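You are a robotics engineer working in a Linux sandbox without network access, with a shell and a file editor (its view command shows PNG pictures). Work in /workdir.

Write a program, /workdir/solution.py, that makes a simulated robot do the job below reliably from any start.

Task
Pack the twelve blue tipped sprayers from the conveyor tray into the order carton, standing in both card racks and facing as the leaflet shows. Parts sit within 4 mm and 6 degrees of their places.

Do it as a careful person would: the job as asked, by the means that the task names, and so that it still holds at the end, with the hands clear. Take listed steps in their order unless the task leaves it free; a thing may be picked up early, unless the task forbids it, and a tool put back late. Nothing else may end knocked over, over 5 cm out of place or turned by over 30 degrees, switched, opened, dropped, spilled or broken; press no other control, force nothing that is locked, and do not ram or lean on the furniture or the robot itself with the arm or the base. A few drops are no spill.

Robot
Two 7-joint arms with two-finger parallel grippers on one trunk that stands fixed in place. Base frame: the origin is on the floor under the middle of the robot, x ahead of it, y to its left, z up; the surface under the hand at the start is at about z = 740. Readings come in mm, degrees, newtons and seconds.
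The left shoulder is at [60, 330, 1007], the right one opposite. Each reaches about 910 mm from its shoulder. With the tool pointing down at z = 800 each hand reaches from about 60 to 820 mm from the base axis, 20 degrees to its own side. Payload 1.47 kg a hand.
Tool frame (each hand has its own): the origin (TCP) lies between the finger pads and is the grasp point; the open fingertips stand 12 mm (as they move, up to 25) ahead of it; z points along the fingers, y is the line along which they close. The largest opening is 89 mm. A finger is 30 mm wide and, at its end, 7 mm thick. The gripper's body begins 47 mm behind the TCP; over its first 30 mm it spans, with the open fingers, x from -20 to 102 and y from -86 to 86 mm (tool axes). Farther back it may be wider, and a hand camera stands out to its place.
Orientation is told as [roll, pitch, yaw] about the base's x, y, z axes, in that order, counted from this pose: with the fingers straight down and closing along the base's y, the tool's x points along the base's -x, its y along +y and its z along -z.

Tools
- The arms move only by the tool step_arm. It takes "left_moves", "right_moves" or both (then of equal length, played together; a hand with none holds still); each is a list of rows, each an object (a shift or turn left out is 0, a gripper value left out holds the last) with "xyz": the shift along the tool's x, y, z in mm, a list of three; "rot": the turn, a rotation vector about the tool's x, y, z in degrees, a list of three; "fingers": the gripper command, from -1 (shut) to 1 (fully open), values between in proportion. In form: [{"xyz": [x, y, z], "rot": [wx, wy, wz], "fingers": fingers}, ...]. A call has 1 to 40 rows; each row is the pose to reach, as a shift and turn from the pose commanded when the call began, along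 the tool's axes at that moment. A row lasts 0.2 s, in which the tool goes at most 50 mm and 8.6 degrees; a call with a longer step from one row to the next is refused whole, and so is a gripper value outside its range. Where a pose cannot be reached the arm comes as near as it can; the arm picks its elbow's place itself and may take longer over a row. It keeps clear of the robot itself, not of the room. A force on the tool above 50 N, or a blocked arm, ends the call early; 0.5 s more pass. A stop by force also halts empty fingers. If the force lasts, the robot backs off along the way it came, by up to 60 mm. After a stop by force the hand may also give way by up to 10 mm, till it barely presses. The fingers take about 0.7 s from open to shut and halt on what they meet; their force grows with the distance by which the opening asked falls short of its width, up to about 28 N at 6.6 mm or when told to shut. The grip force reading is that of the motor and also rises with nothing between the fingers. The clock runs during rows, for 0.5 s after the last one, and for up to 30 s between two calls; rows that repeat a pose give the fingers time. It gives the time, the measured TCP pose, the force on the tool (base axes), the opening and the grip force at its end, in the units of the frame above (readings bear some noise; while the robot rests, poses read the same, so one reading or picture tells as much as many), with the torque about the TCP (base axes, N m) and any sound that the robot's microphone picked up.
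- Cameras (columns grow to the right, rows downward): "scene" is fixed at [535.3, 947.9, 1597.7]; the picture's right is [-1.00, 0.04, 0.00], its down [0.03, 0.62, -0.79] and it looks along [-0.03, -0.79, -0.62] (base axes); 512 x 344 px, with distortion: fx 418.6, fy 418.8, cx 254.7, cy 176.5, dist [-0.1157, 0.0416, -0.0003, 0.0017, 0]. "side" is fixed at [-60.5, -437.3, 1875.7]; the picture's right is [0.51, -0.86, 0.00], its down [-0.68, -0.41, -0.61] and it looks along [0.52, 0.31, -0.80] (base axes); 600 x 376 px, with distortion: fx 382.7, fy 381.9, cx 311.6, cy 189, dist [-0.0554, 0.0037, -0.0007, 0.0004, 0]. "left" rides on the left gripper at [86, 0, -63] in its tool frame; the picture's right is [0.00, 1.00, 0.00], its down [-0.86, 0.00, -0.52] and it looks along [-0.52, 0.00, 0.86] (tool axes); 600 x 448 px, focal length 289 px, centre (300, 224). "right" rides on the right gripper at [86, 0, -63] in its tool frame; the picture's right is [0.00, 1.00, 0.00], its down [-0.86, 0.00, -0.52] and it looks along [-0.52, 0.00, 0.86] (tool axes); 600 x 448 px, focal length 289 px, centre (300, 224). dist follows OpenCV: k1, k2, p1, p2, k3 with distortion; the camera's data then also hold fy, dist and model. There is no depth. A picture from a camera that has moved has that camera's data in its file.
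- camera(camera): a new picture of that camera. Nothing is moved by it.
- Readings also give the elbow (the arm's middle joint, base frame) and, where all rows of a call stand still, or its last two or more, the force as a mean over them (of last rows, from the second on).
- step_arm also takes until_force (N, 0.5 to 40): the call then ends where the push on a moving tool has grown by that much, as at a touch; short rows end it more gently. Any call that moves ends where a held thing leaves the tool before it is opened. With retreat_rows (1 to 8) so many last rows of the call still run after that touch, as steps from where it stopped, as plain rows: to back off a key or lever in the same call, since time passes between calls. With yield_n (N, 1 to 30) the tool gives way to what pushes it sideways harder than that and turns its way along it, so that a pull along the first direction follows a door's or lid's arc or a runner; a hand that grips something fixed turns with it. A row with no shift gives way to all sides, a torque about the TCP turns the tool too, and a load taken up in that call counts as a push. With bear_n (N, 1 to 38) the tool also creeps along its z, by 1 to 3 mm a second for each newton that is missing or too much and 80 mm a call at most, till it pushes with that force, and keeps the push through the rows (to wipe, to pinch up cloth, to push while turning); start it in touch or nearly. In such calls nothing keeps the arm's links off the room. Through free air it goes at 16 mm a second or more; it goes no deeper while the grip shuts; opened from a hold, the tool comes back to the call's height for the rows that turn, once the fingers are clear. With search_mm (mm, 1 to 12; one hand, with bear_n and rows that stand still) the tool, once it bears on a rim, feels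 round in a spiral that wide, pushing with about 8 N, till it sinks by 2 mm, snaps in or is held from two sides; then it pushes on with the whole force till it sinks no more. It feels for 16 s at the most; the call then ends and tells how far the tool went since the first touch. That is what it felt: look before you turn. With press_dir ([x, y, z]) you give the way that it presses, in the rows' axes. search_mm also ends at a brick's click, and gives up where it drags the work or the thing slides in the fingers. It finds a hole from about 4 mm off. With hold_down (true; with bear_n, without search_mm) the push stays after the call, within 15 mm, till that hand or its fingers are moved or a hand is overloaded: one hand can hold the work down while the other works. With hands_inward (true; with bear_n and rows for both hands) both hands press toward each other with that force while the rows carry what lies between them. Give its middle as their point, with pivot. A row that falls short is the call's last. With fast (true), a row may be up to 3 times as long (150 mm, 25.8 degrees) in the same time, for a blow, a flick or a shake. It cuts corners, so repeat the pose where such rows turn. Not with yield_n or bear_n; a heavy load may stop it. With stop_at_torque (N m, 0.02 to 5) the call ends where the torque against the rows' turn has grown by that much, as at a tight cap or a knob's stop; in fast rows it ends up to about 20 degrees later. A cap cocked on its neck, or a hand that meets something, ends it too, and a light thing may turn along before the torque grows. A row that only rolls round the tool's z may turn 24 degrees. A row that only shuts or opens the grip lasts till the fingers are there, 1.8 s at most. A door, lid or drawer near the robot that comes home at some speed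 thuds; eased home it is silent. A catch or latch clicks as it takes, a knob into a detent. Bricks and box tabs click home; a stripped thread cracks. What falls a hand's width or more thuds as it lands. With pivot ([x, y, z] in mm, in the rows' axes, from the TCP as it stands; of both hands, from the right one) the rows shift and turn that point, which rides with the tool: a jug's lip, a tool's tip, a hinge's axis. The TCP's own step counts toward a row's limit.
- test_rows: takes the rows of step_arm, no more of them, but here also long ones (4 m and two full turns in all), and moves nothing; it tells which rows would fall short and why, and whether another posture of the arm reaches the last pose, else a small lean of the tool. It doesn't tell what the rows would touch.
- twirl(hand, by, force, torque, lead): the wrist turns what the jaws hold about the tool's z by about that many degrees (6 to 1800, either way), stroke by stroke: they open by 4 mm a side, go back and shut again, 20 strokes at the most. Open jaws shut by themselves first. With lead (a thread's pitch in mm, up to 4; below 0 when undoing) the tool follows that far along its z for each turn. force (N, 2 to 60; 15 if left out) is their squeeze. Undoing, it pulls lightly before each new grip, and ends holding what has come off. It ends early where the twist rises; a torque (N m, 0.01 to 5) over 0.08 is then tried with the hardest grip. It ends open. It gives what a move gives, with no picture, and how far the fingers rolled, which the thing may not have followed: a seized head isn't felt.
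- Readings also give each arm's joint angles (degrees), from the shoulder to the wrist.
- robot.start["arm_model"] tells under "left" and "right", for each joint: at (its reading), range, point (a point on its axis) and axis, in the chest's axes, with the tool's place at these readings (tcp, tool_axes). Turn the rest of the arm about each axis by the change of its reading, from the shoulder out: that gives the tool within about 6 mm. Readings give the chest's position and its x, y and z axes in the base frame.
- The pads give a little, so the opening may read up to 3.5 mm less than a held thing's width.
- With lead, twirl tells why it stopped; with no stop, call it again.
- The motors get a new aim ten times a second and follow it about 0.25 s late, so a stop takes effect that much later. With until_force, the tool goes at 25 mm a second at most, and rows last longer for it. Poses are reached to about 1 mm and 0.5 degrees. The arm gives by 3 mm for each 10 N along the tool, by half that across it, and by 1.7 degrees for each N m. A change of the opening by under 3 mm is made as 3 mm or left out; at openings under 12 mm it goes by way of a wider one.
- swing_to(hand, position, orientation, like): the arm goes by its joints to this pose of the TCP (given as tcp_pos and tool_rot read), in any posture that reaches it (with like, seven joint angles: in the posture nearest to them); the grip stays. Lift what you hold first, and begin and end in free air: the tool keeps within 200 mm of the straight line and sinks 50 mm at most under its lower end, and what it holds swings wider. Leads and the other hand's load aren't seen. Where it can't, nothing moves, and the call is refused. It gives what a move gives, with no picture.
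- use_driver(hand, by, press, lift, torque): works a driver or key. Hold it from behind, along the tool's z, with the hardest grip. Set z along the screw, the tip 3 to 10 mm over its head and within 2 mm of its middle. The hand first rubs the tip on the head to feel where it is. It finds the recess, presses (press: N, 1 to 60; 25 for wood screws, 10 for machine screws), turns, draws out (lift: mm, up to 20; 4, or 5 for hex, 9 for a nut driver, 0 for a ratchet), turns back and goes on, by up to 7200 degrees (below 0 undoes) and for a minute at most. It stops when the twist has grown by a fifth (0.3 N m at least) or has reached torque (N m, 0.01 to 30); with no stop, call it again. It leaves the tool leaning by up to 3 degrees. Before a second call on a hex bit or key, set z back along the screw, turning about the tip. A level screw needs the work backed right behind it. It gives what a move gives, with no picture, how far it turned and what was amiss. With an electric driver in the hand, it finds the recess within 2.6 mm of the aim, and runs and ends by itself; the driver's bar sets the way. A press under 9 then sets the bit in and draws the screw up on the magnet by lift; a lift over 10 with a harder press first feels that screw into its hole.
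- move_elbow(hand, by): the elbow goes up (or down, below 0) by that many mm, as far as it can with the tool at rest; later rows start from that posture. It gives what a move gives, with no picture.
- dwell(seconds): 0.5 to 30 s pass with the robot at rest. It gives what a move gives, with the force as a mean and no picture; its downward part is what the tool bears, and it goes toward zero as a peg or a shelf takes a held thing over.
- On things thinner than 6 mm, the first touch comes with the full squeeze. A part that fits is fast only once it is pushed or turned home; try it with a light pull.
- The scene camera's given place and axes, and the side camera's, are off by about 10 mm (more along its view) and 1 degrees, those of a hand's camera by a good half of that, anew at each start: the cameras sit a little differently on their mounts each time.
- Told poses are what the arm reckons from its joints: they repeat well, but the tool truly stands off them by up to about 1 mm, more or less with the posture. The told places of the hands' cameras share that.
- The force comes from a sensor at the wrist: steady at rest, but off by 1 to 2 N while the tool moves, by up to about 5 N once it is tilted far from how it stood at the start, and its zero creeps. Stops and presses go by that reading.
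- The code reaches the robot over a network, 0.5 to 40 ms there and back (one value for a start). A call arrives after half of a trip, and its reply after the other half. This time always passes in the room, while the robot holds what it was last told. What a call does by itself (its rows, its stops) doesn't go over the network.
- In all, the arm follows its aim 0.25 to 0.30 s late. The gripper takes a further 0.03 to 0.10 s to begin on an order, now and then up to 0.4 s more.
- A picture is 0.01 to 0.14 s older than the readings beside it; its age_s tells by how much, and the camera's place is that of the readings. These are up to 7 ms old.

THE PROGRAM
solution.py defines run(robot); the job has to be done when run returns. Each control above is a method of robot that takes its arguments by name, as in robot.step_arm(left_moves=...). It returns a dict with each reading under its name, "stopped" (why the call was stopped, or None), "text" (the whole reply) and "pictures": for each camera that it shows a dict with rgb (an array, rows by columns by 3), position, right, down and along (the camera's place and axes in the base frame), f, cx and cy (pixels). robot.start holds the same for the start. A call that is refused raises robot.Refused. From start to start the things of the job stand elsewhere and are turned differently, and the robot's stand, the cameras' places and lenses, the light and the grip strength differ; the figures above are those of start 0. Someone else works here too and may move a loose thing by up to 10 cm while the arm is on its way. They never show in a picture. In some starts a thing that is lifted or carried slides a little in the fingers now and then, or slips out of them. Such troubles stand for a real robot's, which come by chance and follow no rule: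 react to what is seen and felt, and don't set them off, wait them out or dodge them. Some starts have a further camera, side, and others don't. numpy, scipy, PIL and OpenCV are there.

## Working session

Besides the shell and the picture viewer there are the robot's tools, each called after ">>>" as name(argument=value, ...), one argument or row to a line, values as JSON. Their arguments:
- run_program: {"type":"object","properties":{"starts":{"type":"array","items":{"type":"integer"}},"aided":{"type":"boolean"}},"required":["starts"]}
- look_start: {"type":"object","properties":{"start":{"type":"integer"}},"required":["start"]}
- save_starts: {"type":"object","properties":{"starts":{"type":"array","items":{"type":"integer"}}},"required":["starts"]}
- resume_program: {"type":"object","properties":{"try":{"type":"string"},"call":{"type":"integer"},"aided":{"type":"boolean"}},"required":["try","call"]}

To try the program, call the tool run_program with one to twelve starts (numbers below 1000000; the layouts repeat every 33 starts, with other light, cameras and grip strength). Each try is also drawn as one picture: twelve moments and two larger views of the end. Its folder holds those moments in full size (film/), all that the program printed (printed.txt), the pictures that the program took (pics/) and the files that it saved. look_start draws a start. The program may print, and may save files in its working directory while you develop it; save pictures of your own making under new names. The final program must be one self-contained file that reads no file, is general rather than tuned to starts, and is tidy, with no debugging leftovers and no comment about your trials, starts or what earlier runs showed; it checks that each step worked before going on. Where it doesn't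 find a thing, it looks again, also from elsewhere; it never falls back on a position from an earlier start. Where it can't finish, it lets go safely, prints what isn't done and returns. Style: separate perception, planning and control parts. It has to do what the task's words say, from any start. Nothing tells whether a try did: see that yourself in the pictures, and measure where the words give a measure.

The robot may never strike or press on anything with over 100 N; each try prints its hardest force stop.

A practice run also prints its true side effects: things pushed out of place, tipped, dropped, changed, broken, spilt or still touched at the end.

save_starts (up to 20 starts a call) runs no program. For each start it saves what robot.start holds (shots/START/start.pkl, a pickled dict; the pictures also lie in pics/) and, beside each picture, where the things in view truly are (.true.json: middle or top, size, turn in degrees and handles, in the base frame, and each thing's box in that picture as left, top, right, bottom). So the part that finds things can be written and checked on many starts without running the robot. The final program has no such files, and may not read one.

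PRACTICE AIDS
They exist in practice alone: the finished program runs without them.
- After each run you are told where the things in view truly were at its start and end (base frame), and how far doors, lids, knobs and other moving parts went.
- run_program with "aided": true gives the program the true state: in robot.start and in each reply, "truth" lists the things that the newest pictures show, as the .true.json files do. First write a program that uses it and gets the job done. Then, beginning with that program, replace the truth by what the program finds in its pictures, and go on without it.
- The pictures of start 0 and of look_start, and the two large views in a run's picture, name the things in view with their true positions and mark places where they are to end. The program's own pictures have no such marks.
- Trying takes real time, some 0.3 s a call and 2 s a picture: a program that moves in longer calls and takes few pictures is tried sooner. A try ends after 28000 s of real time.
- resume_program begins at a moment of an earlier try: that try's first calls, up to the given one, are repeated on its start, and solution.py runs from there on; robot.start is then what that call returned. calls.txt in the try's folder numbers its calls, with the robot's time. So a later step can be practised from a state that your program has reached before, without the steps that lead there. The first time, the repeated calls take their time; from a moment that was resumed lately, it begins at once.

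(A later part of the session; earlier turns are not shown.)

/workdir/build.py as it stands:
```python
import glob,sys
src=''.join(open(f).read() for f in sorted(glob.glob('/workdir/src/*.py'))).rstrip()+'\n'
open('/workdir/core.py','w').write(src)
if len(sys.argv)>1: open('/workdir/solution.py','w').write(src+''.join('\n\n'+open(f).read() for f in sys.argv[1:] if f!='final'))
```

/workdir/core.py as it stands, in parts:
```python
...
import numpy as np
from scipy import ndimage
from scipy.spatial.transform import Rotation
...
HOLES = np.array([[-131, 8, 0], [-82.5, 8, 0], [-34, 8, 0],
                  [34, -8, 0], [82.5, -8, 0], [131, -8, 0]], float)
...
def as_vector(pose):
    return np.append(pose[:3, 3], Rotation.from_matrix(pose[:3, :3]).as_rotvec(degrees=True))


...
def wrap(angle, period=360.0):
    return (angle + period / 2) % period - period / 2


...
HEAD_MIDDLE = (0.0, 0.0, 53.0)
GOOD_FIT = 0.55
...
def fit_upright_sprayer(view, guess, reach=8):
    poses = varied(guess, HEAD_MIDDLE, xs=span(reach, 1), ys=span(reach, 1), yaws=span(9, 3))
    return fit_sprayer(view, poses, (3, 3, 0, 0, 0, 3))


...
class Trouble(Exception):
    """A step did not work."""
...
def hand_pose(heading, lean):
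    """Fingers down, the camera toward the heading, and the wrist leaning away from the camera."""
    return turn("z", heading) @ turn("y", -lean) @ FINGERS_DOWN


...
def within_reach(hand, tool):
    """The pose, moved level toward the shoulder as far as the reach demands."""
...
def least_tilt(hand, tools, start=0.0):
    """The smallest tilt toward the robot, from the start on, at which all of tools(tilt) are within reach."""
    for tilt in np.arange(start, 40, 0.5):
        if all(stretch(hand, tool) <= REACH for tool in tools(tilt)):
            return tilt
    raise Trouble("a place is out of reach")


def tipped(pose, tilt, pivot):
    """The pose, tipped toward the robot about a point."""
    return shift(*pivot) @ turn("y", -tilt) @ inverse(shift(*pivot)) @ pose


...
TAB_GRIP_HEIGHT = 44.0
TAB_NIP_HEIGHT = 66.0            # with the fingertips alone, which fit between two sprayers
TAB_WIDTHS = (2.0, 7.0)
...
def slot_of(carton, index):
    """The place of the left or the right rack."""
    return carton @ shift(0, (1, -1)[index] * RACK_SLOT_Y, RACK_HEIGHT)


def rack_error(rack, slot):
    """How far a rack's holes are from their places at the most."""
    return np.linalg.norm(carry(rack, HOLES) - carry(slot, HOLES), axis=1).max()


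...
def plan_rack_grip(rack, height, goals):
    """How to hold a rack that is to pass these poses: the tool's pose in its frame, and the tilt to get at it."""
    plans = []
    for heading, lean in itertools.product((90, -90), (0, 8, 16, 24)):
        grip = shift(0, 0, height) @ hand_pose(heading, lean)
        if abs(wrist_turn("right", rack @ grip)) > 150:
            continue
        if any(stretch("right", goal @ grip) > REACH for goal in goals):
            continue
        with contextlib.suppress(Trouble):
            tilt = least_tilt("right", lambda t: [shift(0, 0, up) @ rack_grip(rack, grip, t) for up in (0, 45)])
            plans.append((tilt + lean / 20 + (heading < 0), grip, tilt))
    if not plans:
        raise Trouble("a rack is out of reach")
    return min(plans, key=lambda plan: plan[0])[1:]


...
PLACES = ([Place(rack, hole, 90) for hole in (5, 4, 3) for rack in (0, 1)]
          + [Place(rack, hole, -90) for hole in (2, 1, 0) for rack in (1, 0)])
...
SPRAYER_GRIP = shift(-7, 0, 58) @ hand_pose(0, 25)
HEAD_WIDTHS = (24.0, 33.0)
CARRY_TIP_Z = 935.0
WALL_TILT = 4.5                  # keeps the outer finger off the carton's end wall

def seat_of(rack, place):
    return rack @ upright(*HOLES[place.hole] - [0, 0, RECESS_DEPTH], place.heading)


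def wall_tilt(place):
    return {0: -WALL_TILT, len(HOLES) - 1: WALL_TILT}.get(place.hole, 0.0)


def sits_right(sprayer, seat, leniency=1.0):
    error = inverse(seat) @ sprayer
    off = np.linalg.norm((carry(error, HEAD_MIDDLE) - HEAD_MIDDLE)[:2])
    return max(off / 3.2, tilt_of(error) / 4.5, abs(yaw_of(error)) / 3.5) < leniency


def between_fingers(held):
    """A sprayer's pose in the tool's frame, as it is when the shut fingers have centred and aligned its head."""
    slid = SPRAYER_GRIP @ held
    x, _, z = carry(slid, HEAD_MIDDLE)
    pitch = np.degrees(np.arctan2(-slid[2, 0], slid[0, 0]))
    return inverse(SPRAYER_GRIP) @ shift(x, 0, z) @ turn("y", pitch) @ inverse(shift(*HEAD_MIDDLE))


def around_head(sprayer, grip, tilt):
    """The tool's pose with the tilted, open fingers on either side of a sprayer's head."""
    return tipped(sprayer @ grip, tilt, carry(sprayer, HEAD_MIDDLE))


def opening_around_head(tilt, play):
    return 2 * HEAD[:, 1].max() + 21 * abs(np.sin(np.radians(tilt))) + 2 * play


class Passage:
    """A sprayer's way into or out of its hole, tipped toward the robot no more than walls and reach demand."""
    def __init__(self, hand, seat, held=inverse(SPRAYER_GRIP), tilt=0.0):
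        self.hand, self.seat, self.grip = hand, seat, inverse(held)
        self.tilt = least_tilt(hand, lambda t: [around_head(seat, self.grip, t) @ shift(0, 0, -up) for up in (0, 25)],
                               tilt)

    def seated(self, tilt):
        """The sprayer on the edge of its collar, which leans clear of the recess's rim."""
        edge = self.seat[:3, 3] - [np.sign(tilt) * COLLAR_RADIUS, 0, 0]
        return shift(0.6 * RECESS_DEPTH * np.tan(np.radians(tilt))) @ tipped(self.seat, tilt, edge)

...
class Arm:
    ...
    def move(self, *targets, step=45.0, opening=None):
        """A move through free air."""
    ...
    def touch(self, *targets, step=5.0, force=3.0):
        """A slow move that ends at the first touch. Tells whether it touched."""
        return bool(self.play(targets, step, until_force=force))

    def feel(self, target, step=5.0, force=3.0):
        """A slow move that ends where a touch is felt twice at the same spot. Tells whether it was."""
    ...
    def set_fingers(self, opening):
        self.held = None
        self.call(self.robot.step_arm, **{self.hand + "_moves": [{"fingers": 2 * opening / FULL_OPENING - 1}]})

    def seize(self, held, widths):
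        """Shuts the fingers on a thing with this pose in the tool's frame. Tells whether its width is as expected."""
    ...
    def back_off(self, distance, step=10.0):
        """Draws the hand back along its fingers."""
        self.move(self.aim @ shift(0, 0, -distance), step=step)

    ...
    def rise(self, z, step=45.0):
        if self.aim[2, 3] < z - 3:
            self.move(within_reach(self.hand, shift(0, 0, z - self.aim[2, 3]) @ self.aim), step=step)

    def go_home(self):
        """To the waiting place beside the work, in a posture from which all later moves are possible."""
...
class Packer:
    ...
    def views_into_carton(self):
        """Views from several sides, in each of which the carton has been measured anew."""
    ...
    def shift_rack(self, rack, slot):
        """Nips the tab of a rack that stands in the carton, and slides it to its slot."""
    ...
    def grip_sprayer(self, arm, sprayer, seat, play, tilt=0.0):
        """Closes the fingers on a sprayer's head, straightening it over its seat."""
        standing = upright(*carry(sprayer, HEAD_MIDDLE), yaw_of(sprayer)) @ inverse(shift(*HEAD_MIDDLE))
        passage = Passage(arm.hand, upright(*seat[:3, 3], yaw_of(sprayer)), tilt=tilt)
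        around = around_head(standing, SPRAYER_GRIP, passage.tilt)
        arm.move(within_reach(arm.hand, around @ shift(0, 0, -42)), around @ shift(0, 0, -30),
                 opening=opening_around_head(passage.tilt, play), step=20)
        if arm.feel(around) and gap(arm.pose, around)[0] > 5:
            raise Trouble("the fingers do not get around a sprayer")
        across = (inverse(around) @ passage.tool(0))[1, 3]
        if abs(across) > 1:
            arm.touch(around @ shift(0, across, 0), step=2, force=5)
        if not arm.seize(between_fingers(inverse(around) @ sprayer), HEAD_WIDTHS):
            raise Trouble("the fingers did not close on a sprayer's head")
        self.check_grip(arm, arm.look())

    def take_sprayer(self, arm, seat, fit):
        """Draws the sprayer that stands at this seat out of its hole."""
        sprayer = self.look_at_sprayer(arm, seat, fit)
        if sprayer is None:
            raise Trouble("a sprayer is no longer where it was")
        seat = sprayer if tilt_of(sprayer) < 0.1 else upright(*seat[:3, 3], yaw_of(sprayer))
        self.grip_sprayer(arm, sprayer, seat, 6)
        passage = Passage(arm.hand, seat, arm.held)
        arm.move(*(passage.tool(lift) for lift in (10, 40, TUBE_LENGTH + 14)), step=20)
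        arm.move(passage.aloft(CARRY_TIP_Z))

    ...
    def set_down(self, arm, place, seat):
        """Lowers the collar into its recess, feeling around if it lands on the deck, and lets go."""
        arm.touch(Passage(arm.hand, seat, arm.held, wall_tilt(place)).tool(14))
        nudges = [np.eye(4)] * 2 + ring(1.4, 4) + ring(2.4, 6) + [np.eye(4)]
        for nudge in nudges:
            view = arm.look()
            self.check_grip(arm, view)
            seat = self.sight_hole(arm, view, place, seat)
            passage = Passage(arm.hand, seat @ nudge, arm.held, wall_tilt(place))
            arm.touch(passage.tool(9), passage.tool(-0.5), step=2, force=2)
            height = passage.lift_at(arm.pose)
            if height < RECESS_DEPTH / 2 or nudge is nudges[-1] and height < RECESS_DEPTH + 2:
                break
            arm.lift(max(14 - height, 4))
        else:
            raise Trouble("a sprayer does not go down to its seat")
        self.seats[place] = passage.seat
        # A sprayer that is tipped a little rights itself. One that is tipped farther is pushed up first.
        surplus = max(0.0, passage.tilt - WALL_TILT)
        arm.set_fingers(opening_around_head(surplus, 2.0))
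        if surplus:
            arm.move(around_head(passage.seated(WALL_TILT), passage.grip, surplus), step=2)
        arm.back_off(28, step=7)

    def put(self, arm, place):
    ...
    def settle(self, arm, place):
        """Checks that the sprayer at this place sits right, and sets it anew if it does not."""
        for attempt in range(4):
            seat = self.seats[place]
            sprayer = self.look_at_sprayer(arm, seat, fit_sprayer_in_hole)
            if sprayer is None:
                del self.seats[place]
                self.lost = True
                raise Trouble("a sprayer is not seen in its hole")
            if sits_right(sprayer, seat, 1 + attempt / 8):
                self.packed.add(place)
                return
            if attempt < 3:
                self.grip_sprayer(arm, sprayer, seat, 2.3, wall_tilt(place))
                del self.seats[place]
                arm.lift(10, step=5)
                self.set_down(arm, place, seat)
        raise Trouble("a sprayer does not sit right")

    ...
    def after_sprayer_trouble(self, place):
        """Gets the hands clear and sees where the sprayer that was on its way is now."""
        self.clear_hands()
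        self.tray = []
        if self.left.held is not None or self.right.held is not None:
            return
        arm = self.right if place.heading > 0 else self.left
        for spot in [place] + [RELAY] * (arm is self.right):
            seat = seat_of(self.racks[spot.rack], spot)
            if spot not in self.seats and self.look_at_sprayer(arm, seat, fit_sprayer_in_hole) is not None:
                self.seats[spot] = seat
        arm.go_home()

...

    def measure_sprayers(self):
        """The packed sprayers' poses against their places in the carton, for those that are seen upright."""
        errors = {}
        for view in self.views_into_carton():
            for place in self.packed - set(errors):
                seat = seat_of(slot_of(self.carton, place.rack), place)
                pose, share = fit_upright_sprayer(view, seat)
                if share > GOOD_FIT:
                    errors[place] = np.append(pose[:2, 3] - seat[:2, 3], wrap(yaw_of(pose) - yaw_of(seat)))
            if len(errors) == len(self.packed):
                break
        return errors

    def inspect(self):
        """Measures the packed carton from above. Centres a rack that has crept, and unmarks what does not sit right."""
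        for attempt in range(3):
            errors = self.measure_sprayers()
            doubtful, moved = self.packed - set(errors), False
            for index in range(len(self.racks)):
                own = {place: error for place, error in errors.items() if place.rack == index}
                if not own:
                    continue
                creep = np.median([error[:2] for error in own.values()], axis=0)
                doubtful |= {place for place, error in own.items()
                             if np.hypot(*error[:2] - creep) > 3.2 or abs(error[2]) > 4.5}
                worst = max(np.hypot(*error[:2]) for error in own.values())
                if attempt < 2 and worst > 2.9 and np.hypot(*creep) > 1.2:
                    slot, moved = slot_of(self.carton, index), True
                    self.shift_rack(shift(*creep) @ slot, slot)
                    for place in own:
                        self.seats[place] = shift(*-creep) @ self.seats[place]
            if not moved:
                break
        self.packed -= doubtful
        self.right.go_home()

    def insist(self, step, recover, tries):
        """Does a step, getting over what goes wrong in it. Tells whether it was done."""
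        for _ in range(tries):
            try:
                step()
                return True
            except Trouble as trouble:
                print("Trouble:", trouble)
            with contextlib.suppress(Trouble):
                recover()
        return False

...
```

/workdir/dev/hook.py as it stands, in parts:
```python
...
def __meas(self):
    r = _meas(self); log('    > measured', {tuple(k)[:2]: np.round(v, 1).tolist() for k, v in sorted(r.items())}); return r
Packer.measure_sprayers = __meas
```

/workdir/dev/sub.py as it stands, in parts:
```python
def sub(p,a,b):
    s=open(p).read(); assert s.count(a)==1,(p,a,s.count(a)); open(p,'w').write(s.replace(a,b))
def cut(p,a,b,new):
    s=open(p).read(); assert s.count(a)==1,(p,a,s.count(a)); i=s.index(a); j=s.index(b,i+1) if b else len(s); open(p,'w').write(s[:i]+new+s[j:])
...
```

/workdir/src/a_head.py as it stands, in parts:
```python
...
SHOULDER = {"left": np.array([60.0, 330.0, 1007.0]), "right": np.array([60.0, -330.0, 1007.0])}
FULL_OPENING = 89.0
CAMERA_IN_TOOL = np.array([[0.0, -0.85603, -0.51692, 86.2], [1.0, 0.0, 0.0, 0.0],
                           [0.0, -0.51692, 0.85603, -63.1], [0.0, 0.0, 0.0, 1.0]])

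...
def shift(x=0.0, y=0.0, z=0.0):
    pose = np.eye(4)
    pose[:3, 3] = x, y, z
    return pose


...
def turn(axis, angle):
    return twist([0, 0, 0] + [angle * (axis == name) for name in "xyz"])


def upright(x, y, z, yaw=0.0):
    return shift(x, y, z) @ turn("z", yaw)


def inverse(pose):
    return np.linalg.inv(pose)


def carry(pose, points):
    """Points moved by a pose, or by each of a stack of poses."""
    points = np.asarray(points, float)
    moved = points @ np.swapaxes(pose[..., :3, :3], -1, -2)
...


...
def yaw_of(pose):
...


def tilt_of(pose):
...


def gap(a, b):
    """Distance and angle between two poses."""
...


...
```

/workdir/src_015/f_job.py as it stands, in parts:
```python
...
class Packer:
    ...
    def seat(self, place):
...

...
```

```bash
cd /workdir && cat dev/sub.py && python - <<'EOF'
import sys; sys.path.insert(0,'dev')
from sub import *
sub(H,'''FULL_OPENING = 89.0
''','''FULL_OPENING = 89.0
FINGERTIPS = (0.0, 0.0, 25.5)
''')
sub(P,'''TAB_NIP_HEIGHT = 66.0            # with the fingertips alone, which fit between two sprayers''','''TAB_NIP_HEIGHT = 78.0            # with the thin fingertips alone, which fit between two sprayers''')
sub(P,'''        grip = shift(0, 0, height) @ hand_pose(heading, lean)
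''','''        grip = shift(0, 0, height + lean / 6) @ hand_pose(heading, lean)
''')
sub(P,'''WALL_TILT = 4.5 ''','''WALL_TILT = 2.0 ''')
sub(P,'''def around_head(sprayer, grip, tilt):
    """The tool's pose with the tilted, open fingers on either side of a sprayer's head."""
    return tipped(sprayer @ grip, tilt, carry(sprayer, HEAD_MIDDLE))
''','''def astride(sprayer, grip, tilt):
    """The tool's pose with the tips of the tilted, open fingers on either side of an upright sprayer's head."""
    tool = sprayer @ grip
    return shift(-np.clip(tilt / WALL_TILT, -1, 1)) @ tipped(tool, tilt, carry(tool, FINGERTIPS))
''')
sub(P,'''def opening_around_head(tilt, play):''','''def opening_astride(tilt, play):''')
sub(P,'''        self.tilt = least_tilt(hand, lambda t: [around_head(seat, self.grip, t) @ shift(0, 0, -up) for up in (0, 25)],
                               tilt)
''','''        self.tilt = least_tilt(hand, lambda t: [shift(0, 0, up) @ astride(seat, self.grip, t) for up in (0, OVER_HEAD)],
                               tilt)
''')
sub(P,'''CARRY_TIP_Z = 935.0
''','''OVER_HEAD = 44.0                 # so far the hand rises until the fingers are clear of a head
SNUG, ROOMY = 1.8, 5.5           # play beside a head, in the carton and in the tray
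CARRY_TIP_Z = 935.0
''')
sub(J,'''        standing = upright(*carry(sprayer, HEAD_MIDDLE), yaw_of(sprayer)) @ inverse(shift(*HEAD_MIDDLE))
        passage = Passage(arm.hand, upright(*seat[:3, 3], yaw_of(sprayer)), tilt=tilt)
        around = around_head(standing, SPRAYER_GRIP, passage.tilt)
        arm.move(within_reach(arm.hand, around @ shift(0, 0, -42)), around @ shift(0, 0, -30),
                 opening=opening_around_head(passage.tilt, play), step=20)
        if arm.feel(around) and gap(arm.pose, around)[0] > 5:
            raise Trouble("the fingers do not get around a sprayer")
        across = (inverse(around) @ passage.tool(0))[1, 3]
        if abs(across) > 1:
            arm.touch(around @ shift(0, across, 0), step=2, force=5)
        if not arm.seize(between_fingers(inverse(around) @ sprayer), HEAD_WIDTHS):
''','''        standing = upright(*carry(sprayer, HEAD_MIDDLE), yaw_of(seat)) @ inverse(shift(*HEAD_MIDDLE))
        passage = Passage(arm.hand, seat, tilt=tilt)
        around = astride(standing, SPRAYER_GRIP, passage.tilt)
        arm.move(within_reach(arm.hand, shift(0, 0, OVER_HEAD) @ around), opening=opening_astride(passage.tilt, play),
                 step=15)
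        if arm.feel(around) and gap(arm.pose, around)[0] > 6:
            raise Trouble("the fingers do not get around a sprayer")
        across = (inverse(around) @ passage.tool(0))[1, 3]
        if abs(across) > 1:
            arm.touch(arm.aim @ shift(0, across, 0), step=2, force=5)
        if not arm.seize(between_fingers(inverse(arm.pose) @ passage.seated(passage.tilt) @ inverse(seat) @ sprayer
                                         if tilt_of(sprayer) < 0.1 else inverse(arm.pose) @ sprayer), HEAD_WIDTHS):
''')
sub(J,'''        self.grip_sprayer(arm, sprayer, seat, 6)
''','''        self.grip_sprayer(arm, sprayer, seat, ROOMY)
''')
sub(J,'''        # A sprayer that is tipped a little rights itself. One that is tipped farther is pushed up first.
        surplus = max(0.0, passage.tilt - WALL_TILT)
        arm.set_fingers(opening_around_head(surplus, 2.0))
        if surplus:
            arm.move(around_head(passage.seated(WALL_TILT), passage.grip, surplus), step=2)
        arm.back_off(28, step=7)
''','''        arm.set_fingers(opening_astride(passage.tilt, SNUG))
        # A tipped sprayer is pushed up, and rights itself between the fingers as they rise.
        if abs(passage.tilt) > WALL_TILT:
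            arm.move(astride(passage.seat, passage.grip, passage.tilt), step=2)
        arm.move(shift(0, 0, OVER_HEAD) @ arm.aim, step=7)
''')
sub(J,'''                self.grip_sprayer(arm, sprayer, seat, 2.3, wall_tilt(place))
''','''                turned = yaw_of(inverse(seat) @ sprayer)
                self.grip_sprayer(arm, sprayer, seat @ turn("z", turned - np.clip(turned, -6, 6)), SNUG, wall_tilt(place))
''')
sub(J,'''        if self.left.held is not None or self.right.held is not None:
            return
''','''        if self.left.held is not None or self.right.held is not None or place in self.seats:
            return
''')
EOF
grep -n "around_head\|opening_around" src/*.py dev/hook.py
```

```text
def sub(p,a,b):
    s=open(p).read(); assert s.count(a)==1,(p,a,s.count(a)); open(p,'w').write(s.replace(a,b))
def cut(p,a,b,new):
    s=open(p).read(); assert s.count(a)==1,(p,a,s.count(a)); i=s.index(a); j=s.index(b,i+1) if b else len(s); open(p,'w').write(s[:i]+new+s[j:])
H='src/a_head.py';V='src/b_vision.py';S='src/c_sprayer.py';P='src/d_plan.py';A='src/e_arm.py';J='src/f_job.py'
```

```bash
cd /workdir && python - <<'EOF'
import sys; sys.path.insert(0,'dev')
from sub import *
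cut(J,'''        across = (inverse(around) @ passage.tool(0))[1, 3]''','''            raise Trouble("the fingers did not close on''','''        along, _, up = (inverse(seat) @ standing)[:3, 3]
        closing = seat @ shift(along, 0, up) @ inverse(seat) @ passage.tool(0)
        if gap(closing, arm.aim)[0] > 1.5:
            arm.touch(closing, step=2, force=5)
        if not arm.seize(between_fingers(inverse(standing @ SPRAYER_GRIP) @ sprayer), HEAD_WIDTHS):
''')
cut(J,'''    def inspect(self):''','''    def insist(''','''    def inspect(self):
        """Measures the packed carton from above. Centres a rack that has crept, and unmarks what does not sit right."""
        for attempt in range(4):
            errors = self.measure_sprayers()
            doubtful, crept = self.packed - set(errors), []
            for index in range(len(self.racks)):
                own = {place: error for place, error in errors.items() if place.rack == index}
                if len(own) < 3:
                    continue
                slot = slot_of(self.carton, index)
                rack = rack_under(slot, own)
                for place, sprayer in own.items():
                    if not sits_right(sprayer, seat_of(rack, place), 1.3):
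                        doubtful.add(place)
                    self.seats[place] = seat_of(rack, place)
                self.racks[index] = rack
                crept.append((rack_error(rack, slot), index))
            error, index = max(crept, default=(0, 0))
            if attempt == 3 or error < 2.4:
                break
            self.shift_rack(self.racks[index], slot_of(self.carton, index))
        self.packed -= doubtful
        self.right.go_home()

''')
cut(J,'''    def measure_sprayers(self):''','''    def inspect(self):''','''    def measure_sprayers(self):
        """The poses of those packed sprayers that are seen upright, as they lie in the carton's frame."""
        sprayers = {}
        for view in self.views_into_carton():
            for place in self.packed - set(sprayers):
                pose, share = fit_upright_sprayer(view, seat_of(slot_of(self.carton, place.rack), place))
                if share > GOOD_FIT:
                    sprayers[place] = inverse(self.carton) @ pose
            if len(sprayers) == len(self.packed):
                break
        return {place: self.carton @ pose for place, pose in sprayers.items()}

''')
sub(J,'''            errors = self.measure_sprayers()
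            doubtful, crept = self.packed - set(errors), []
''','''            sprayers = self.measure_sprayers()
            doubtful, crept = self.packed - set(sprayers), []
''')
sub(J,'''own = {place: error for place, error in errors.items() if place.rack == index}''','''own = {place: pose for place, pose in sprayers.items() if place.rack == index}''')
sub(J,'''those packed sprayers that are seen upright, as they lie in the carton's frame."""''','''those packed sprayers that are seen upright."""''')
sub(P,'''def sits_right(''','''def rack_under(slot, sprayers):
    """The pose of the rack in this slot, judged by the sprayers that stand in it."""
    along = np.array([HOLES[place.hole, 0] for place in sprayers])
    off = np.array([(inverse(slot) @ pose)[:2, 3] - HOLES[place.hole, :2] for place, pose in sprayers.items()])
    slope, middle = stats.siegelslopes(off[:, 1], along)
    return slot @ upright(np.median(off[:, 0]), middle, 0, np.degrees(slope))


def sits_right(''')
sub(H,'from scipy import ndimage','from scipy import ndimage, stats')
s=open('dev/hook.py').read()
s=s.replace("{tuple(k)[:2]: np.round(v, 1).tolist() for k, v in sorted(r.items())}","' '.join('%d%d:%.1f,%.1f,%.1f' % (k.rack, k.hole, *(v - seat_of(slot_of(self.carton, k.rack), k))[:2, 3], wrap(yaw_of(v) - k.heading)) for k, v in sorted(r.items()))")
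open('dev/hook.py','w').write(s)
EOF
python build.py && python - <<'EOF'
from core import *
for cx,cy in ((635,0),(685,0),(685,-50),(685,-150),(685,-200)):
    c=shift(cx,cy,746); out=[]
    for p in PLACES:
        out.append(Passage('right' if p.heading>0 else 'left', seat_of(slot_of(c,p.rack),p)).tilt)
    print(cx,cy,[float(o) for o in out])
sl=slot_of(shift(500,0,746),0); r=sl@upright(1,-2,0,0.5)
print(as_vector(inverse(sl)@rack_under(sl,{p:seat_of(r,p) for p in PLACES if p.rack==0})))
EOF
cat dev/cartons.py | head -30
```

```text
635 0 [11.5, 4.5, 0.5, 0.0, 0.0, 0.0, 0.0, 0.0, 0.0, 0.0, 0.0, 0.0]
685 0 [24.0, 16.0, 12.0, 4.5, 0.5, 0.0, 0.0, 0.0, 0.0, 0.0, 0.0, 0.0]
685 -50 [19.5, 13.5, 7.5, 2.5, 0.0, 0.0, 0.0, 0.0, 0.0, 0.0, 0.0, 0.0]
685 -150 [13.5, 11.5, 2.5, 1.0, 0.0, 0.0, 3.5, 0.0, 0.0, 0.0, 0.0, 0.0]
685 -200 [12.0, 11.5, 1.0, 1.0, 0.0, 0.0, 13.5, 0.0, 1.5, 0.0, 0.0, 0.0]
[ 1.         -2.          0.          0.          0.          0.50015715]
import sys; sys.path[:0]=['.','dev']
from core import *; from data import *; import draw, glob
def carton_truth(ts):
    xs,ys=[],[]
    for t in ts or []:
        if 'flap' in t['name']:
            p=t['pivot'];n=t['name']
            if 'right' in n: xs.append(p[0]);ys.append(p[1]+103)
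            if 'left' in n: xs.append(p[0]);ys.append(p[1]-103)
            if 'near' in n: xs.append(p[0]+166);ys.append(p[1])
            if 'far' in n: xs.append(p[0]-166);ys.append(p[1])
    return (np.mean(xs),np.mean(ys)) if xs else None
def carton_views(pattern):
    for run in sorted(glob.glob(pattern)):
        try: ds=index(run)
        except Exception as e: print(run,e); continue
        last=None
        for d in ds:
            c=carton_truth(d['truth']); last=c or last
            if last and d['hand']=='right' and any(k in d['tag'] for k in ('views_into_carton','find_carton','survey_carton','look_into_carton')): yield run,d,last
```

```bash
cd /workdir && python build.py dev/hook.py && python -c "import solution" && python -m pyflakes core.py 2>/dev/null
```

```text
(no output)
```

>>> run_program(
  starts=[17,9,14,0,19,3],
  aided=true,
)

```text
start 17: the program ran to its end; ended at 776 s after 480 calls; force stops 0; side effects: none; picture: runs/020_start17/film.png
truly, at the start (base frame, mm): card rack middle [552.0, -264.0, 809.0], turned -94.0 degrees; blue tipped short sprayer middle [414.0, 339.0, 850.0], turned -94.0 degrees; blue tipped short sprayer middle [470.0, 339.0, 850.0], turned -87.0 degrees; blue tipped short sprayer middle [580.0, 339.0, 850.0], turned -91.0 degrees; blue tipped short sprayer middle [635.0, 339.0, 850.0], turned -93.0 degrees; blue tipped short sprayer middle [470.0, 252.0, 850.0], turned -88.0 degrees; blue tipped short sprayer middle [525.0, 252.0, 850.0], turned -90.0 degrees; card rack middle [518.0, -498.0, 809.0], turned 75.0 degrees; blue tipped short sprayer middle [580.0, 252.0, 850.0], turned -92.0 degrees; blue tipped short sprayer middle [634.0, 252.0, 850.0], turned -94.0 degrees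; blue tipped short sprayer middle [415.0, 165.0, 850.0], turned -87.0 degrees; blue tipped short sprayer middle [470.0, 165.0, 850.0], turned -89.0 degrees; blue tipped short sprayer middle [525.0, 165.0, 850.0], turned -91.0 degrees; blue tipped short sprayer middle [636.0, 165.0, 850.0], turned -86.0 degrees; green tipped short sprayer middle [416.0, 252.0, 850.0], turned -86.0 degrees; red tipped short sprayer middle [525.0, 339.0, 850.0], turned -89.0 degrees
truly, at the end (base frame, mm): card rack middle [535.0, -2.0, 815.0], turned -90.0 degrees; blue tipped short sprayer middle [667.0, -100.0, 816.0], turned 89.0 degrees; blue tipped short sprayer middle [569.0, -2.0, 816.0], turned 90.0 degrees; blue tipped short sprayer middle [453.0, -98.0, 816.0], turned -90.0 degrees; blue tipped short sprayer middle [404.0, -1.0, 816.0], turned -90.0 degrees; blue tipped short sprayer middle [618.0, -99.0, 816.0], turned 89.0 degrees; blue tipped short sprayer middle [502.0, -98.0, 816.0], turned -89.0 degrees; card rack middle [535.0, -99.0, 815.0], turned 90.0 degrees; blue tipped short sprayer middle [501.0, -2.0, 816.0], turned -90.0 degrees; blue tipped short sprayer middle [405.0, -98.0, 816.0], turned -90.0 degrees; blue tipped short sprayer middle [667.0, -3.0, 816.0], turned 89.0 degrees; blue tipped short sprayer middle [618.0, -3.0, 816.0], turned 90.0 degrees; blue tipped short sprayer middle [569.0, -100.0, 816.0], turned 90.0 degrees; blue tipped short sprayer middle [453.0, -2.0, 816.0], turned -90.0 degrees; red tipped short sprayer middle [525.0, 339.0, 850.0], turned -89.0 degrees; green tipped short sprayer middle [416.0, 252.0, 850.0], turned -86.0 degrees
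truly, parts that move: order carton right flap turns from -90 (shut) to 172 (open) degrees: 172 at the start, 172 to 172.1 on the way, 172.1 at the end; order carton left flap turns from -90 (shut) to 172 (open) degrees: 172 at the start, 172 to 172.1 on the way, 172.1 at the end; order carton near flap turns from -90 (shut) to 172 (open) degrees: 172 at the start, 172 to 172.1 on the way, 172.1 at the end; order carton far flap turns from -90 (shut) to 172 (open) degrees: 172 at the start, 172 to 172.1 on the way, 172.1 at the end
Both racks and all twelve sprayers are packed.

start 9: the program ran to its end; ended at 857 s after 527 calls; force stops 0; side effects: none; picture: runs/020_start9/film.png
truly, at the start (base frame, mm): card rack middle [684.0, -341.0, 809.0], turned -98.0 degrees; blue tipped short sprayer middle [564.0, 289.0, 850.0], turned -94.0 degrees; blue tipped short sprayer middle [620.0, 289.0, 850.0], turned -87.0 degrees; blue tipped short sprayer middle [730.0, 289.0, 850.0], turned -91.0 degrees; blue tipped short sprayer middle [784.0, 289.0, 850.0], turned -93.0 degrees; blue tipped short sprayer middle [620.0, 202.0, 850.0], turned -88.0 degrees; blue tipped short sprayer middle [675.0, 202.0, 850.0], turned -90.0 degrees; card rack middle [723.0, -520.0, 809.0], turned 91.0 degrees; blue tipped short sprayer middle [730.0, 202.0, 850.0], turned -92.0 degrees; blue tipped short sprayer middle [784.0, 202.0, 850.0], turned -94.0 degrees; blue tipped short sprayer middle [565.0, 115.0, 850.0], turned -87.0 degrees; blue tipped short sprayer middle [620.0, 115.0, 850.0], turned -89.0 degrees; blue tipped short sprayer middle [675.0, 115.0, 850.0], turned -91.0 degrees; blue tipped short sprayer middle [786.0, 115.0, 850.0],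 turned -86.0 degrees; green tipped short sprayer middle [565.0, 202.0, 850.0], turned -86.0 degrees; order carton near flap middle [512.0, -100.0, 837.0], turned to 172.0 degrees (shut -90.0, open 172.0)
truly, at the end (base frame, mm): card rack middle [688.0, -51.0, 815.0], turned -90.0 degrees; blue tipped short sprayer middle [818.0, -147.0, 816.0], turned 90.0 degrees; blue tipped short sprayer middle [721.0, -52.0, 816.0], turned 90.0 degrees; blue tipped short sprayer middle [605.0, -147.0, 816.0], turned -90.0 degrees; blue tipped short sprayer middle [556.0, -50.0, 816.0], turned -90.0 degrees; blue tipped short sprayer middle [769.0, -148.0, 816.0], turned 90.0 degrees; blue tipped short sprayer middle [654.0, -147.0, 816.0], turned -89.0 degrees; card rack middle [687.0, -147.0, 815.0], turned 90.0 degrees; blue tipped short sprayer middle [654.0, -51.0, 816.0], turned -89.0 degrees; blue tipped short sprayer middle [557.0, -147.0, 816.0], turned -90.0 degrees; blue tipped short sprayer middle [819.0, -52.0, 816.0], turned 90.0 degrees; blue tipped short sprayer middle [771.0, -52.0, 816.0], turned 90.0 degrees; blue tipped short sprayer middle [722.0, -148.0, 816.0], turned 89.0 degrees; blue tipped short sprayer middle [605.0, -51.0, 816.0], turned -90.0 degrees; green tipped short sprayer middle [565.0, 202.0, 850.0], turned -86.0 degrees; red tipped short sprayer middle [675.0, 289.0, 850.0], turned -89.0 degrees
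truly, parts that move: order carton near flap turns from -90 (shut) to 172 (open) degrees: 172 at the start, 172 to 172.1 on the way, 172.1 at the end; order carton right flap turns from -90 (shut) to 172 (open) degrees: 172 at the start, 172 to 172.1 on the way, 172.1 at the end; order carton left flap turns from -90 (shut) to 172 (open) degrees: 172 at the start, 172 to 172.1 on the way, 172.1 at the end; order carton far flap turns from -90 (shut) to 172 (open) degrees: 172 at the start, 172 to 172.1 on the way, 172.1 at the end
Trouble: the fingers do not get around a sprayer
Trouble: something slipped out of the left hand
Both racks and all twelve sprayers are packed.

start 14: the program ran to its end; ended at 839 s after 519 calls; force stops 0; side effects: none; picture: runs/020_start14/film.png
truly, at the start (base frame, mm): card rack middle [698.0, -289.0, 809.0], turned -91.0 degrees; blue tipped short sprayer middle [564.0, 339.0, 850.0], turned -94.0 degrees; blue tipped short sprayer middle [620.0, 339.0, 850.0], turned -87.0 degrees; blue tipped short sprayer middle [730.0, 339.0, 850.0], turned -91.0 degrees; blue tipped short sprayer middle [785.0, 339.0, 850.0], turned -93.0 degrees; blue tipped short sprayer middle [620.0, 252.0, 850.0], turned -88.0 degrees; blue tipped short sprayer middle [675.0, 252.0, 850.0], turned -90.0 degrees; card rack middle [716.0, -444.0, 809.0], turned -96.0 degrees; blue tipped short sprayer middle [730.0, 252.0, 850.0], turned -92.0 degrees; blue tipped short sprayer middle [784.0, 252.0, 850.0], turned -94.0 degrees; blue tipped short sprayer middle [565.0, 165.0, 850.0], turned -87.0 degrees; blue tipped short sprayer middle [620.0, 165.0, 850.0], turned -89.0 degrees; blue tipped short sprayer middle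 [675.0, 165.0, 850.0], turned -91.0 degrees; blue tipped short sprayer middle [786.0, 165.0, 850.0], turned -86.0 degrees; order carton near flap middle [512.0, -50.0, 837.0], turned to 172.0 degrees (shut -90.0, open 172.0); order carton right flap middle [685.0, -160.0, 842.0], turned to 172.0 degrees (shut -90.0, open 172.0)
truly, at the end (base frame, mm): card rack middle [687.0, -2.0, 815.0], turned -91.0 degrees; blue tipped short sprayer middle [817.0, -99.0, 816.0], turned 89.0 degrees; blue tipped short sprayer middle [722.0, -2.0, 816.0], turned 90.0 degrees; blue tipped short sprayer middle [603.0, -97.0, 816.0], turned -91.0 degrees; blue tipped short sprayer middle [557.0, 0.0, 816.0], turned -90.0 degrees; blue tipped short sprayer middle [767.0, -99.0, 816.0], turned 90.0 degrees; blue tipped short sprayer middle [650.0, -97.0, 816.0], turned -90.0 degrees; card rack middle [685.0, -98.0, 815.0], turned -90.0 degrees; blue tipped short sprayer middle [654.0, -1.0, 816.0], turned -90.0 degrees; blue tipped short sprayer middle [554.0, -97.0, 816.0], turned -91.0 degrees; blue tipped short sprayer middle [819.0, -4.0, 816.0], turned 90.0 degrees; blue tipped short sprayer middle [770.0, -3.0, 816.0], turned 90.0 degrees; blue tipped short sprayer middle [719.0, -99.0, 816.0], turned 90.0 degrees; blue tipped short sprayer middle [605.0, 0.0, 816.0], turned -91.0 degrees; green tipped short sprayer middle [566.0, 252.0, 850.0], turned -86.0 degrees; red tipped short sprayer middle [675.0, 339.0, 850.0], turned -89.0 degrees
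truly, parts that move: order carton near flap turns from -90 (shut) to 172 (open) degrees: 172 at the start, 172 to 172.1 on the way, 172.1 at the end; order carton right flap turns from -90 (shut) to 172 (open) degrees: 172 at the start, 172 to 172.1 on the way, 172.1 at the end; order carton left flap turns from -90 (shut) to 172 (open) degrees: 172 at the start, 172 to 172.1 on the way, 172.1 at the end; order carton far flap turns from -90 (shut) to 172 (open) degrees: 172 at the start, 172 to 172.1 on the way, 172.1 at the end
Both racks and all twelve sprayers are packed.

start 0: the program ran to its end; ended at 778 s after 486 calls; force stops 0; side effects: none; picture: runs/020_start0/film.png
truly, at the start (base frame, mm): card rack middle [626.0, -359.0, 809.0], turned -96.0 degrees; blue tipped short sprayer middle [512.0, 257.0, 850.0], turned -94.0 degrees; blue tipped short sprayer middle [568.0, 257.0, 850.0], turned -87.0 degrees; blue tipped short sprayer middle [677.0, 258.0, 850.0], turned -91.0 degrees; blue tipped short sprayer middle [732.0, 259.0, 850.0], turned -93.0 degrees; blue tipped short sprayer middle [568.0, 170.0, 850.0], turned -88.0 degrees; blue tipped short sprayer middle [623.0, 171.0, 850.0], turned -90.0 degrees; card rack middle [635.0, -612.0, 809.0], turned -134.0 degrees; blue tipped short sprayer middle [678.0, 171.0, 850.0], turned -92.0 degrees; blue tipped short sprayer middle [733.0, 172.0, 850.0], turned -94.0 degrees; blue tipped short sprayer middle [514.0, 83.0, 850.0], turned -87.0 degrees; blue tipped short sprayer middle [569.0, 83.0, 850.0], turned -89.0 degrees; blue tipped short sprayer middle [624.0, 84.0, 850.0], turned -91.0 degrees; blue tipped short sprayer middle [734.0, 85.0, 850.0], turned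 -86.0 degrees; order carton near flap middle [462.0, -150.0, 837.0], turned to 172.0 degrees (shut -90.0, open 172.0); order carton right flap middle [635.0, -260.0, 842.0], turned to 172.0 degrees (shut -90.0, open 172.0)
truly, at the end (base frame, mm): card rack middle [637.0, -101.0, 815.0], turned -90.0 degrees; blue tipped short sprayer middle [768.0, -199.0, 816.0], turned 90.0 degrees; blue tipped short sprayer middle [670.0, -102.0, 816.0], turned 90.0 degrees; blue tipped short sprayer middle [555.0, -198.0, 816.0], turned -90.0 degrees; blue tipped short sprayer middle [505.0, -101.0, 816.0], turned -90.0 degrees; blue tipped short sprayer middle [720.0, -199.0, 816.0], turned 90.0 degrees; blue tipped short sprayer middle [603.0, -198.0, 816.0], turned -90.0 degrees; card rack middle [637.0, -198.0, 815.0], turned -90.0 degrees; blue tipped short sprayer middle [603.0, -101.0, 816.0], turned -90.0 degrees; blue tipped short sprayer middle [506.0, -197.0, 816.0], turned -90.0 degrees; blue tipped short sprayer middle [768.0, -101.0, 816.0], turned 89.0 degrees; blue tipped short sprayer middle [719.0, -101.0, 816.0], turned 90.0 degrees; blue tipped short sprayer middle [671.0, -199.0, 816.0], turned 90.0 degrees; blue tipped short sprayer middle [554.0, -101.0, 816.0], turned -90.0 degrees; red tipped short sprayer middle [623.0, 258.0, 850.0], turned -89.0 degrees; green tipped short sprayer middle [514.0, 170.0, 850.0], turned -86.0 degrees
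truly, parts that move: order carton near flap turns from -90 (shut) to 172 (open) degrees: 172 at the start, 172 to 172.1 on the way, 172.1 at the end; order carton right flap turns from -90 (shut) to 172 (open) degrees: 172 at the start, 172 to 172.1 on the way, 172.1 at the end; order carton left flap turns from -90 (shut) to 172 (open) degrees: 172 at the start, 172 to 172.1 on the way, 172.1 at the end; order carton far flap turns from -90 (shut) to 172 (open) degrees: 172 at the start, 172 to 172 on the way, 172 at the end
Both racks and all twelve sprayers are packed.

start 19: the program ran to its end; ended at 802 s after 497 calls; force stops 0; side effects: none; picture: runs/020_start19/film.png
truly, at the start (base frame, mm): card rack middle [727.0, -338.0, 809.0], turned -89.0 degrees; blue tipped short sprayer middle [564.0, 289.0, 850.0], turned -94.0 degrees; blue tipped short sprayer middle [620.0, 289.0, 850.0], turned -87.0 degrees; blue tipped short sprayer middle [730.0, 289.0, 850.0], turned -91.0 degrees; blue tipped short sprayer middle [784.0, 289.0, 850.0], turned -93.0 degrees; blue tipped short sprayer middle [620.0, 202.0, 850.0], turned -88.0 degrees; blue tipped short sprayer middle [675.0, 202.0, 850.0], turned -90.0 degrees; card rack middle [667.0, -484.0, 809.0], turned -101.0 degrees; blue tipped short sprayer middle [730.0, 202.0, 850.0], turned -92.0 degrees; blue tipped short sprayer middle [784.0, 202.0, 850.0], turned -94.0 degrees; blue tipped short sprayer middle [565.0, 115.0, 850.0], turned -87.0 degrees; blue tipped short sprayer middle [620.0, 115.0, 850.0], turned -89.0 degrees; blue tipped short sprayer middle [675.0, 115.0, 850.0], turned -91.0 degrees; blue tipped short sprayer middle [786.0, 115.0, 850.0],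 turned -86.0 degrees; green tipped short sprayer middle [565.0, 202.0, 850.0], turned -86.0 degrees; order carton near flap middle [512.0, -100.0, 837.0], turned to 172.0 degrees (shut -90.0, open 172.0)
truly, at the end (base frame, mm): card rack middle [684.0, -51.0, 815.0], turned -90.0 degrees; blue tipped short sprayer middle [817.0, -149.0, 816.0], turned 90.0 degrees; blue tipped short sprayer middle [718.0, -52.0, 816.0], turned 90.0 degrees; blue tipped short sprayer middle [604.0, -148.0, 816.0], turned -89.0 degrees; blue tipped short sprayer middle [552.0, -51.0, 816.0], turned -90.0 degrees; blue tipped short sprayer middle [768.0, -149.0, 816.0], turned 90.0 degrees; blue tipped short sprayer middle [652.0, -148.0, 816.0], turned -90.0 degrees; card rack middle [686.0, -149.0, 815.0], turned -90.0 degrees; blue tipped short sprayer middle [650.0, -51.0, 816.0], turned -90.0 degrees; blue tipped short sprayer middle [554.0, -149.0, 816.0], turned -90.0 degrees; blue tipped short sprayer middle [816.0, -50.0, 816.0], turned 90.0 degrees; blue tipped short sprayer middle [766.0, -52.0, 816.0], turned 90.0 degrees; blue tipped short sprayer middle [719.0, -149.0, 816.0], turned 90.0 degrees; blue tipped short sprayer middle [602.0, -50.0, 816.0], turned -90.0 degrees; green tipped short sprayer middle [565.0, 202.0, 850.0], turned -86.0 degrees; red tipped short sprayer middle [675.0, 289.0, 850.0], turned -89.0 degrees
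truly, parts that move: order carton near flap turns from -90 (shut) to 172 (open) degrees: 172 at the start, 172 to 172.1 on the way, 172.1 at the end; order carton right flap turns from -90 (shut) to 172 (open) degrees: 172 at the start, 172 to 172.1 on the way, 172.1 at the end; order carton left flap turns from -90 (shut) to 172 (open) degrees: 172 at the start, 172 to 172.1 on the way, 172.1 at the end; order carton far flap turns from -90 (shut) to 172 (open) degrees: 172 at the start, 172 to 172.1 on the way, 172.1 at the end
Both racks and all twelve sprayers are packed.

start 3: the program ran to its end; ended at 794 s after 485 calls; force stops 0; side effects: none; picture: runs/020_start3/film.png
truly, at the start (base frame, mm): card rack middle [624.0, -288.0, 809.0], turned -98.0 degrees; blue tipped short sprayer middle [464.0, 289.0, 850.0], turned -94.0 degrees; blue tipped short sprayer middle [520.0, 289.0, 850.0], turned -87.0 degrees; blue tipped short sprayer middle [630.0, 289.0, 850.0], turned -91.0 degrees; blue tipped short sprayer middle [684.0, 289.0, 850.0], turned -93.0 degrees; blue tipped short sprayer middle [520.0, 202.0, 850.0], turned -88.0 degrees; blue tipped short sprayer middle [575.0, 202.0, 850.0], turned -90.0 degrees; card rack middle [582.0, -582.0, 809.0], turned 133.0 degrees; blue tipped short sprayer middle [630.0, 202.0, 850.0], turned -92.0 degrees; blue tipped short sprayer middle [684.0, 202.0, 850.0], turned -94.0 degrees; blue tipped short sprayer middle [465.0, 115.0, 850.0], turned -87.0 degrees; blue tipped short sprayer middle [520.0, 115.0, 850.0], turned -89.0 degrees; blue tipped short sprayer middle [575.0, 115.0, 850.0], turned -91.0 degrees; blue tipped short sprayer middle [686.0, 115.0, 850.0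], turned -86.0 degrees; order carton near flap middle [412.0, -100.0, 837.0], turned to 172.0 degrees (shut -90.0, open 172.0); order carton right flap middle [585.0, -210.0, 842.0], turned to 172.0 degrees (shut -90.0, open 172.0)
truly, at the end (base frame, mm): card rack middle [585.0, -51.0, 815.0], turned -90.0 degrees; blue tipped short sprayer middle [714.0, -147.0, 816.0], turned 90.0 degrees; blue tipped short sprayer middle [618.0, -51.0, 816.0], turned 90.0 degrees; blue tipped short sprayer middle [500.0, -147.0, 816.0], turned -91.0 degrees; blue tipped short sprayer middle [453.0, -52.0, 816.0], turned -90.0 degrees; blue tipped short sprayer middle [664.0, -148.0, 816.0], turned 90.0 degrees; blue tipped short sprayer middle [548.0, -148.0, 816.0], turned -90.0 degrees; card rack middle [582.0, -148.0, 815.0], turned 90.0 degrees; blue tipped short sprayer middle [551.0, -51.0, 816.0], turned -90.0 degrees; blue tipped short sprayer middle [451.0, -147.0, 816.0], turned -90.0 degrees; blue tipped short sprayer middle [716.0, -51.0, 816.0], turned 90.0 degrees; blue tipped short sprayer middle [666.0, -51.0, 816.0], turned 90.0 degrees; blue tipped short sprayer middle [616.0, -147.0, 816.0], turned 90.0 degrees; blue tipped short sprayer middle [502.0, -51.0, 816.0], turned -90.0 degrees; red tipped short sprayer middle [575.0, 289.0, 850.0], turned -89.0 degrees; green tipped short sprayer middle [465.0, 202.0, 850.0], turned -86.0 degrees
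truly, parts that move: order carton near flap turns from -90 (shut) to 172 (open) degrees: 172 at the start, 172 to 172.1 on the way, 172.1 at the end; order carton right flap turns from -90 (shut) to 172 (open) degrees: 172 at the start, 172 to 172.7 on the way, 172.7 at the end; order carton left flap turns from -90 (shut) to 172 (open) degrees: 172 at the start, 172 to 172.1 on the way, 172.1 at the end; order carton far flap turns from -90 (shut) to 172 (open) degrees: 172 at the start, 172 to 172 on the way, 172 at the end
Both racks and all twelve sprayers are packed.
```

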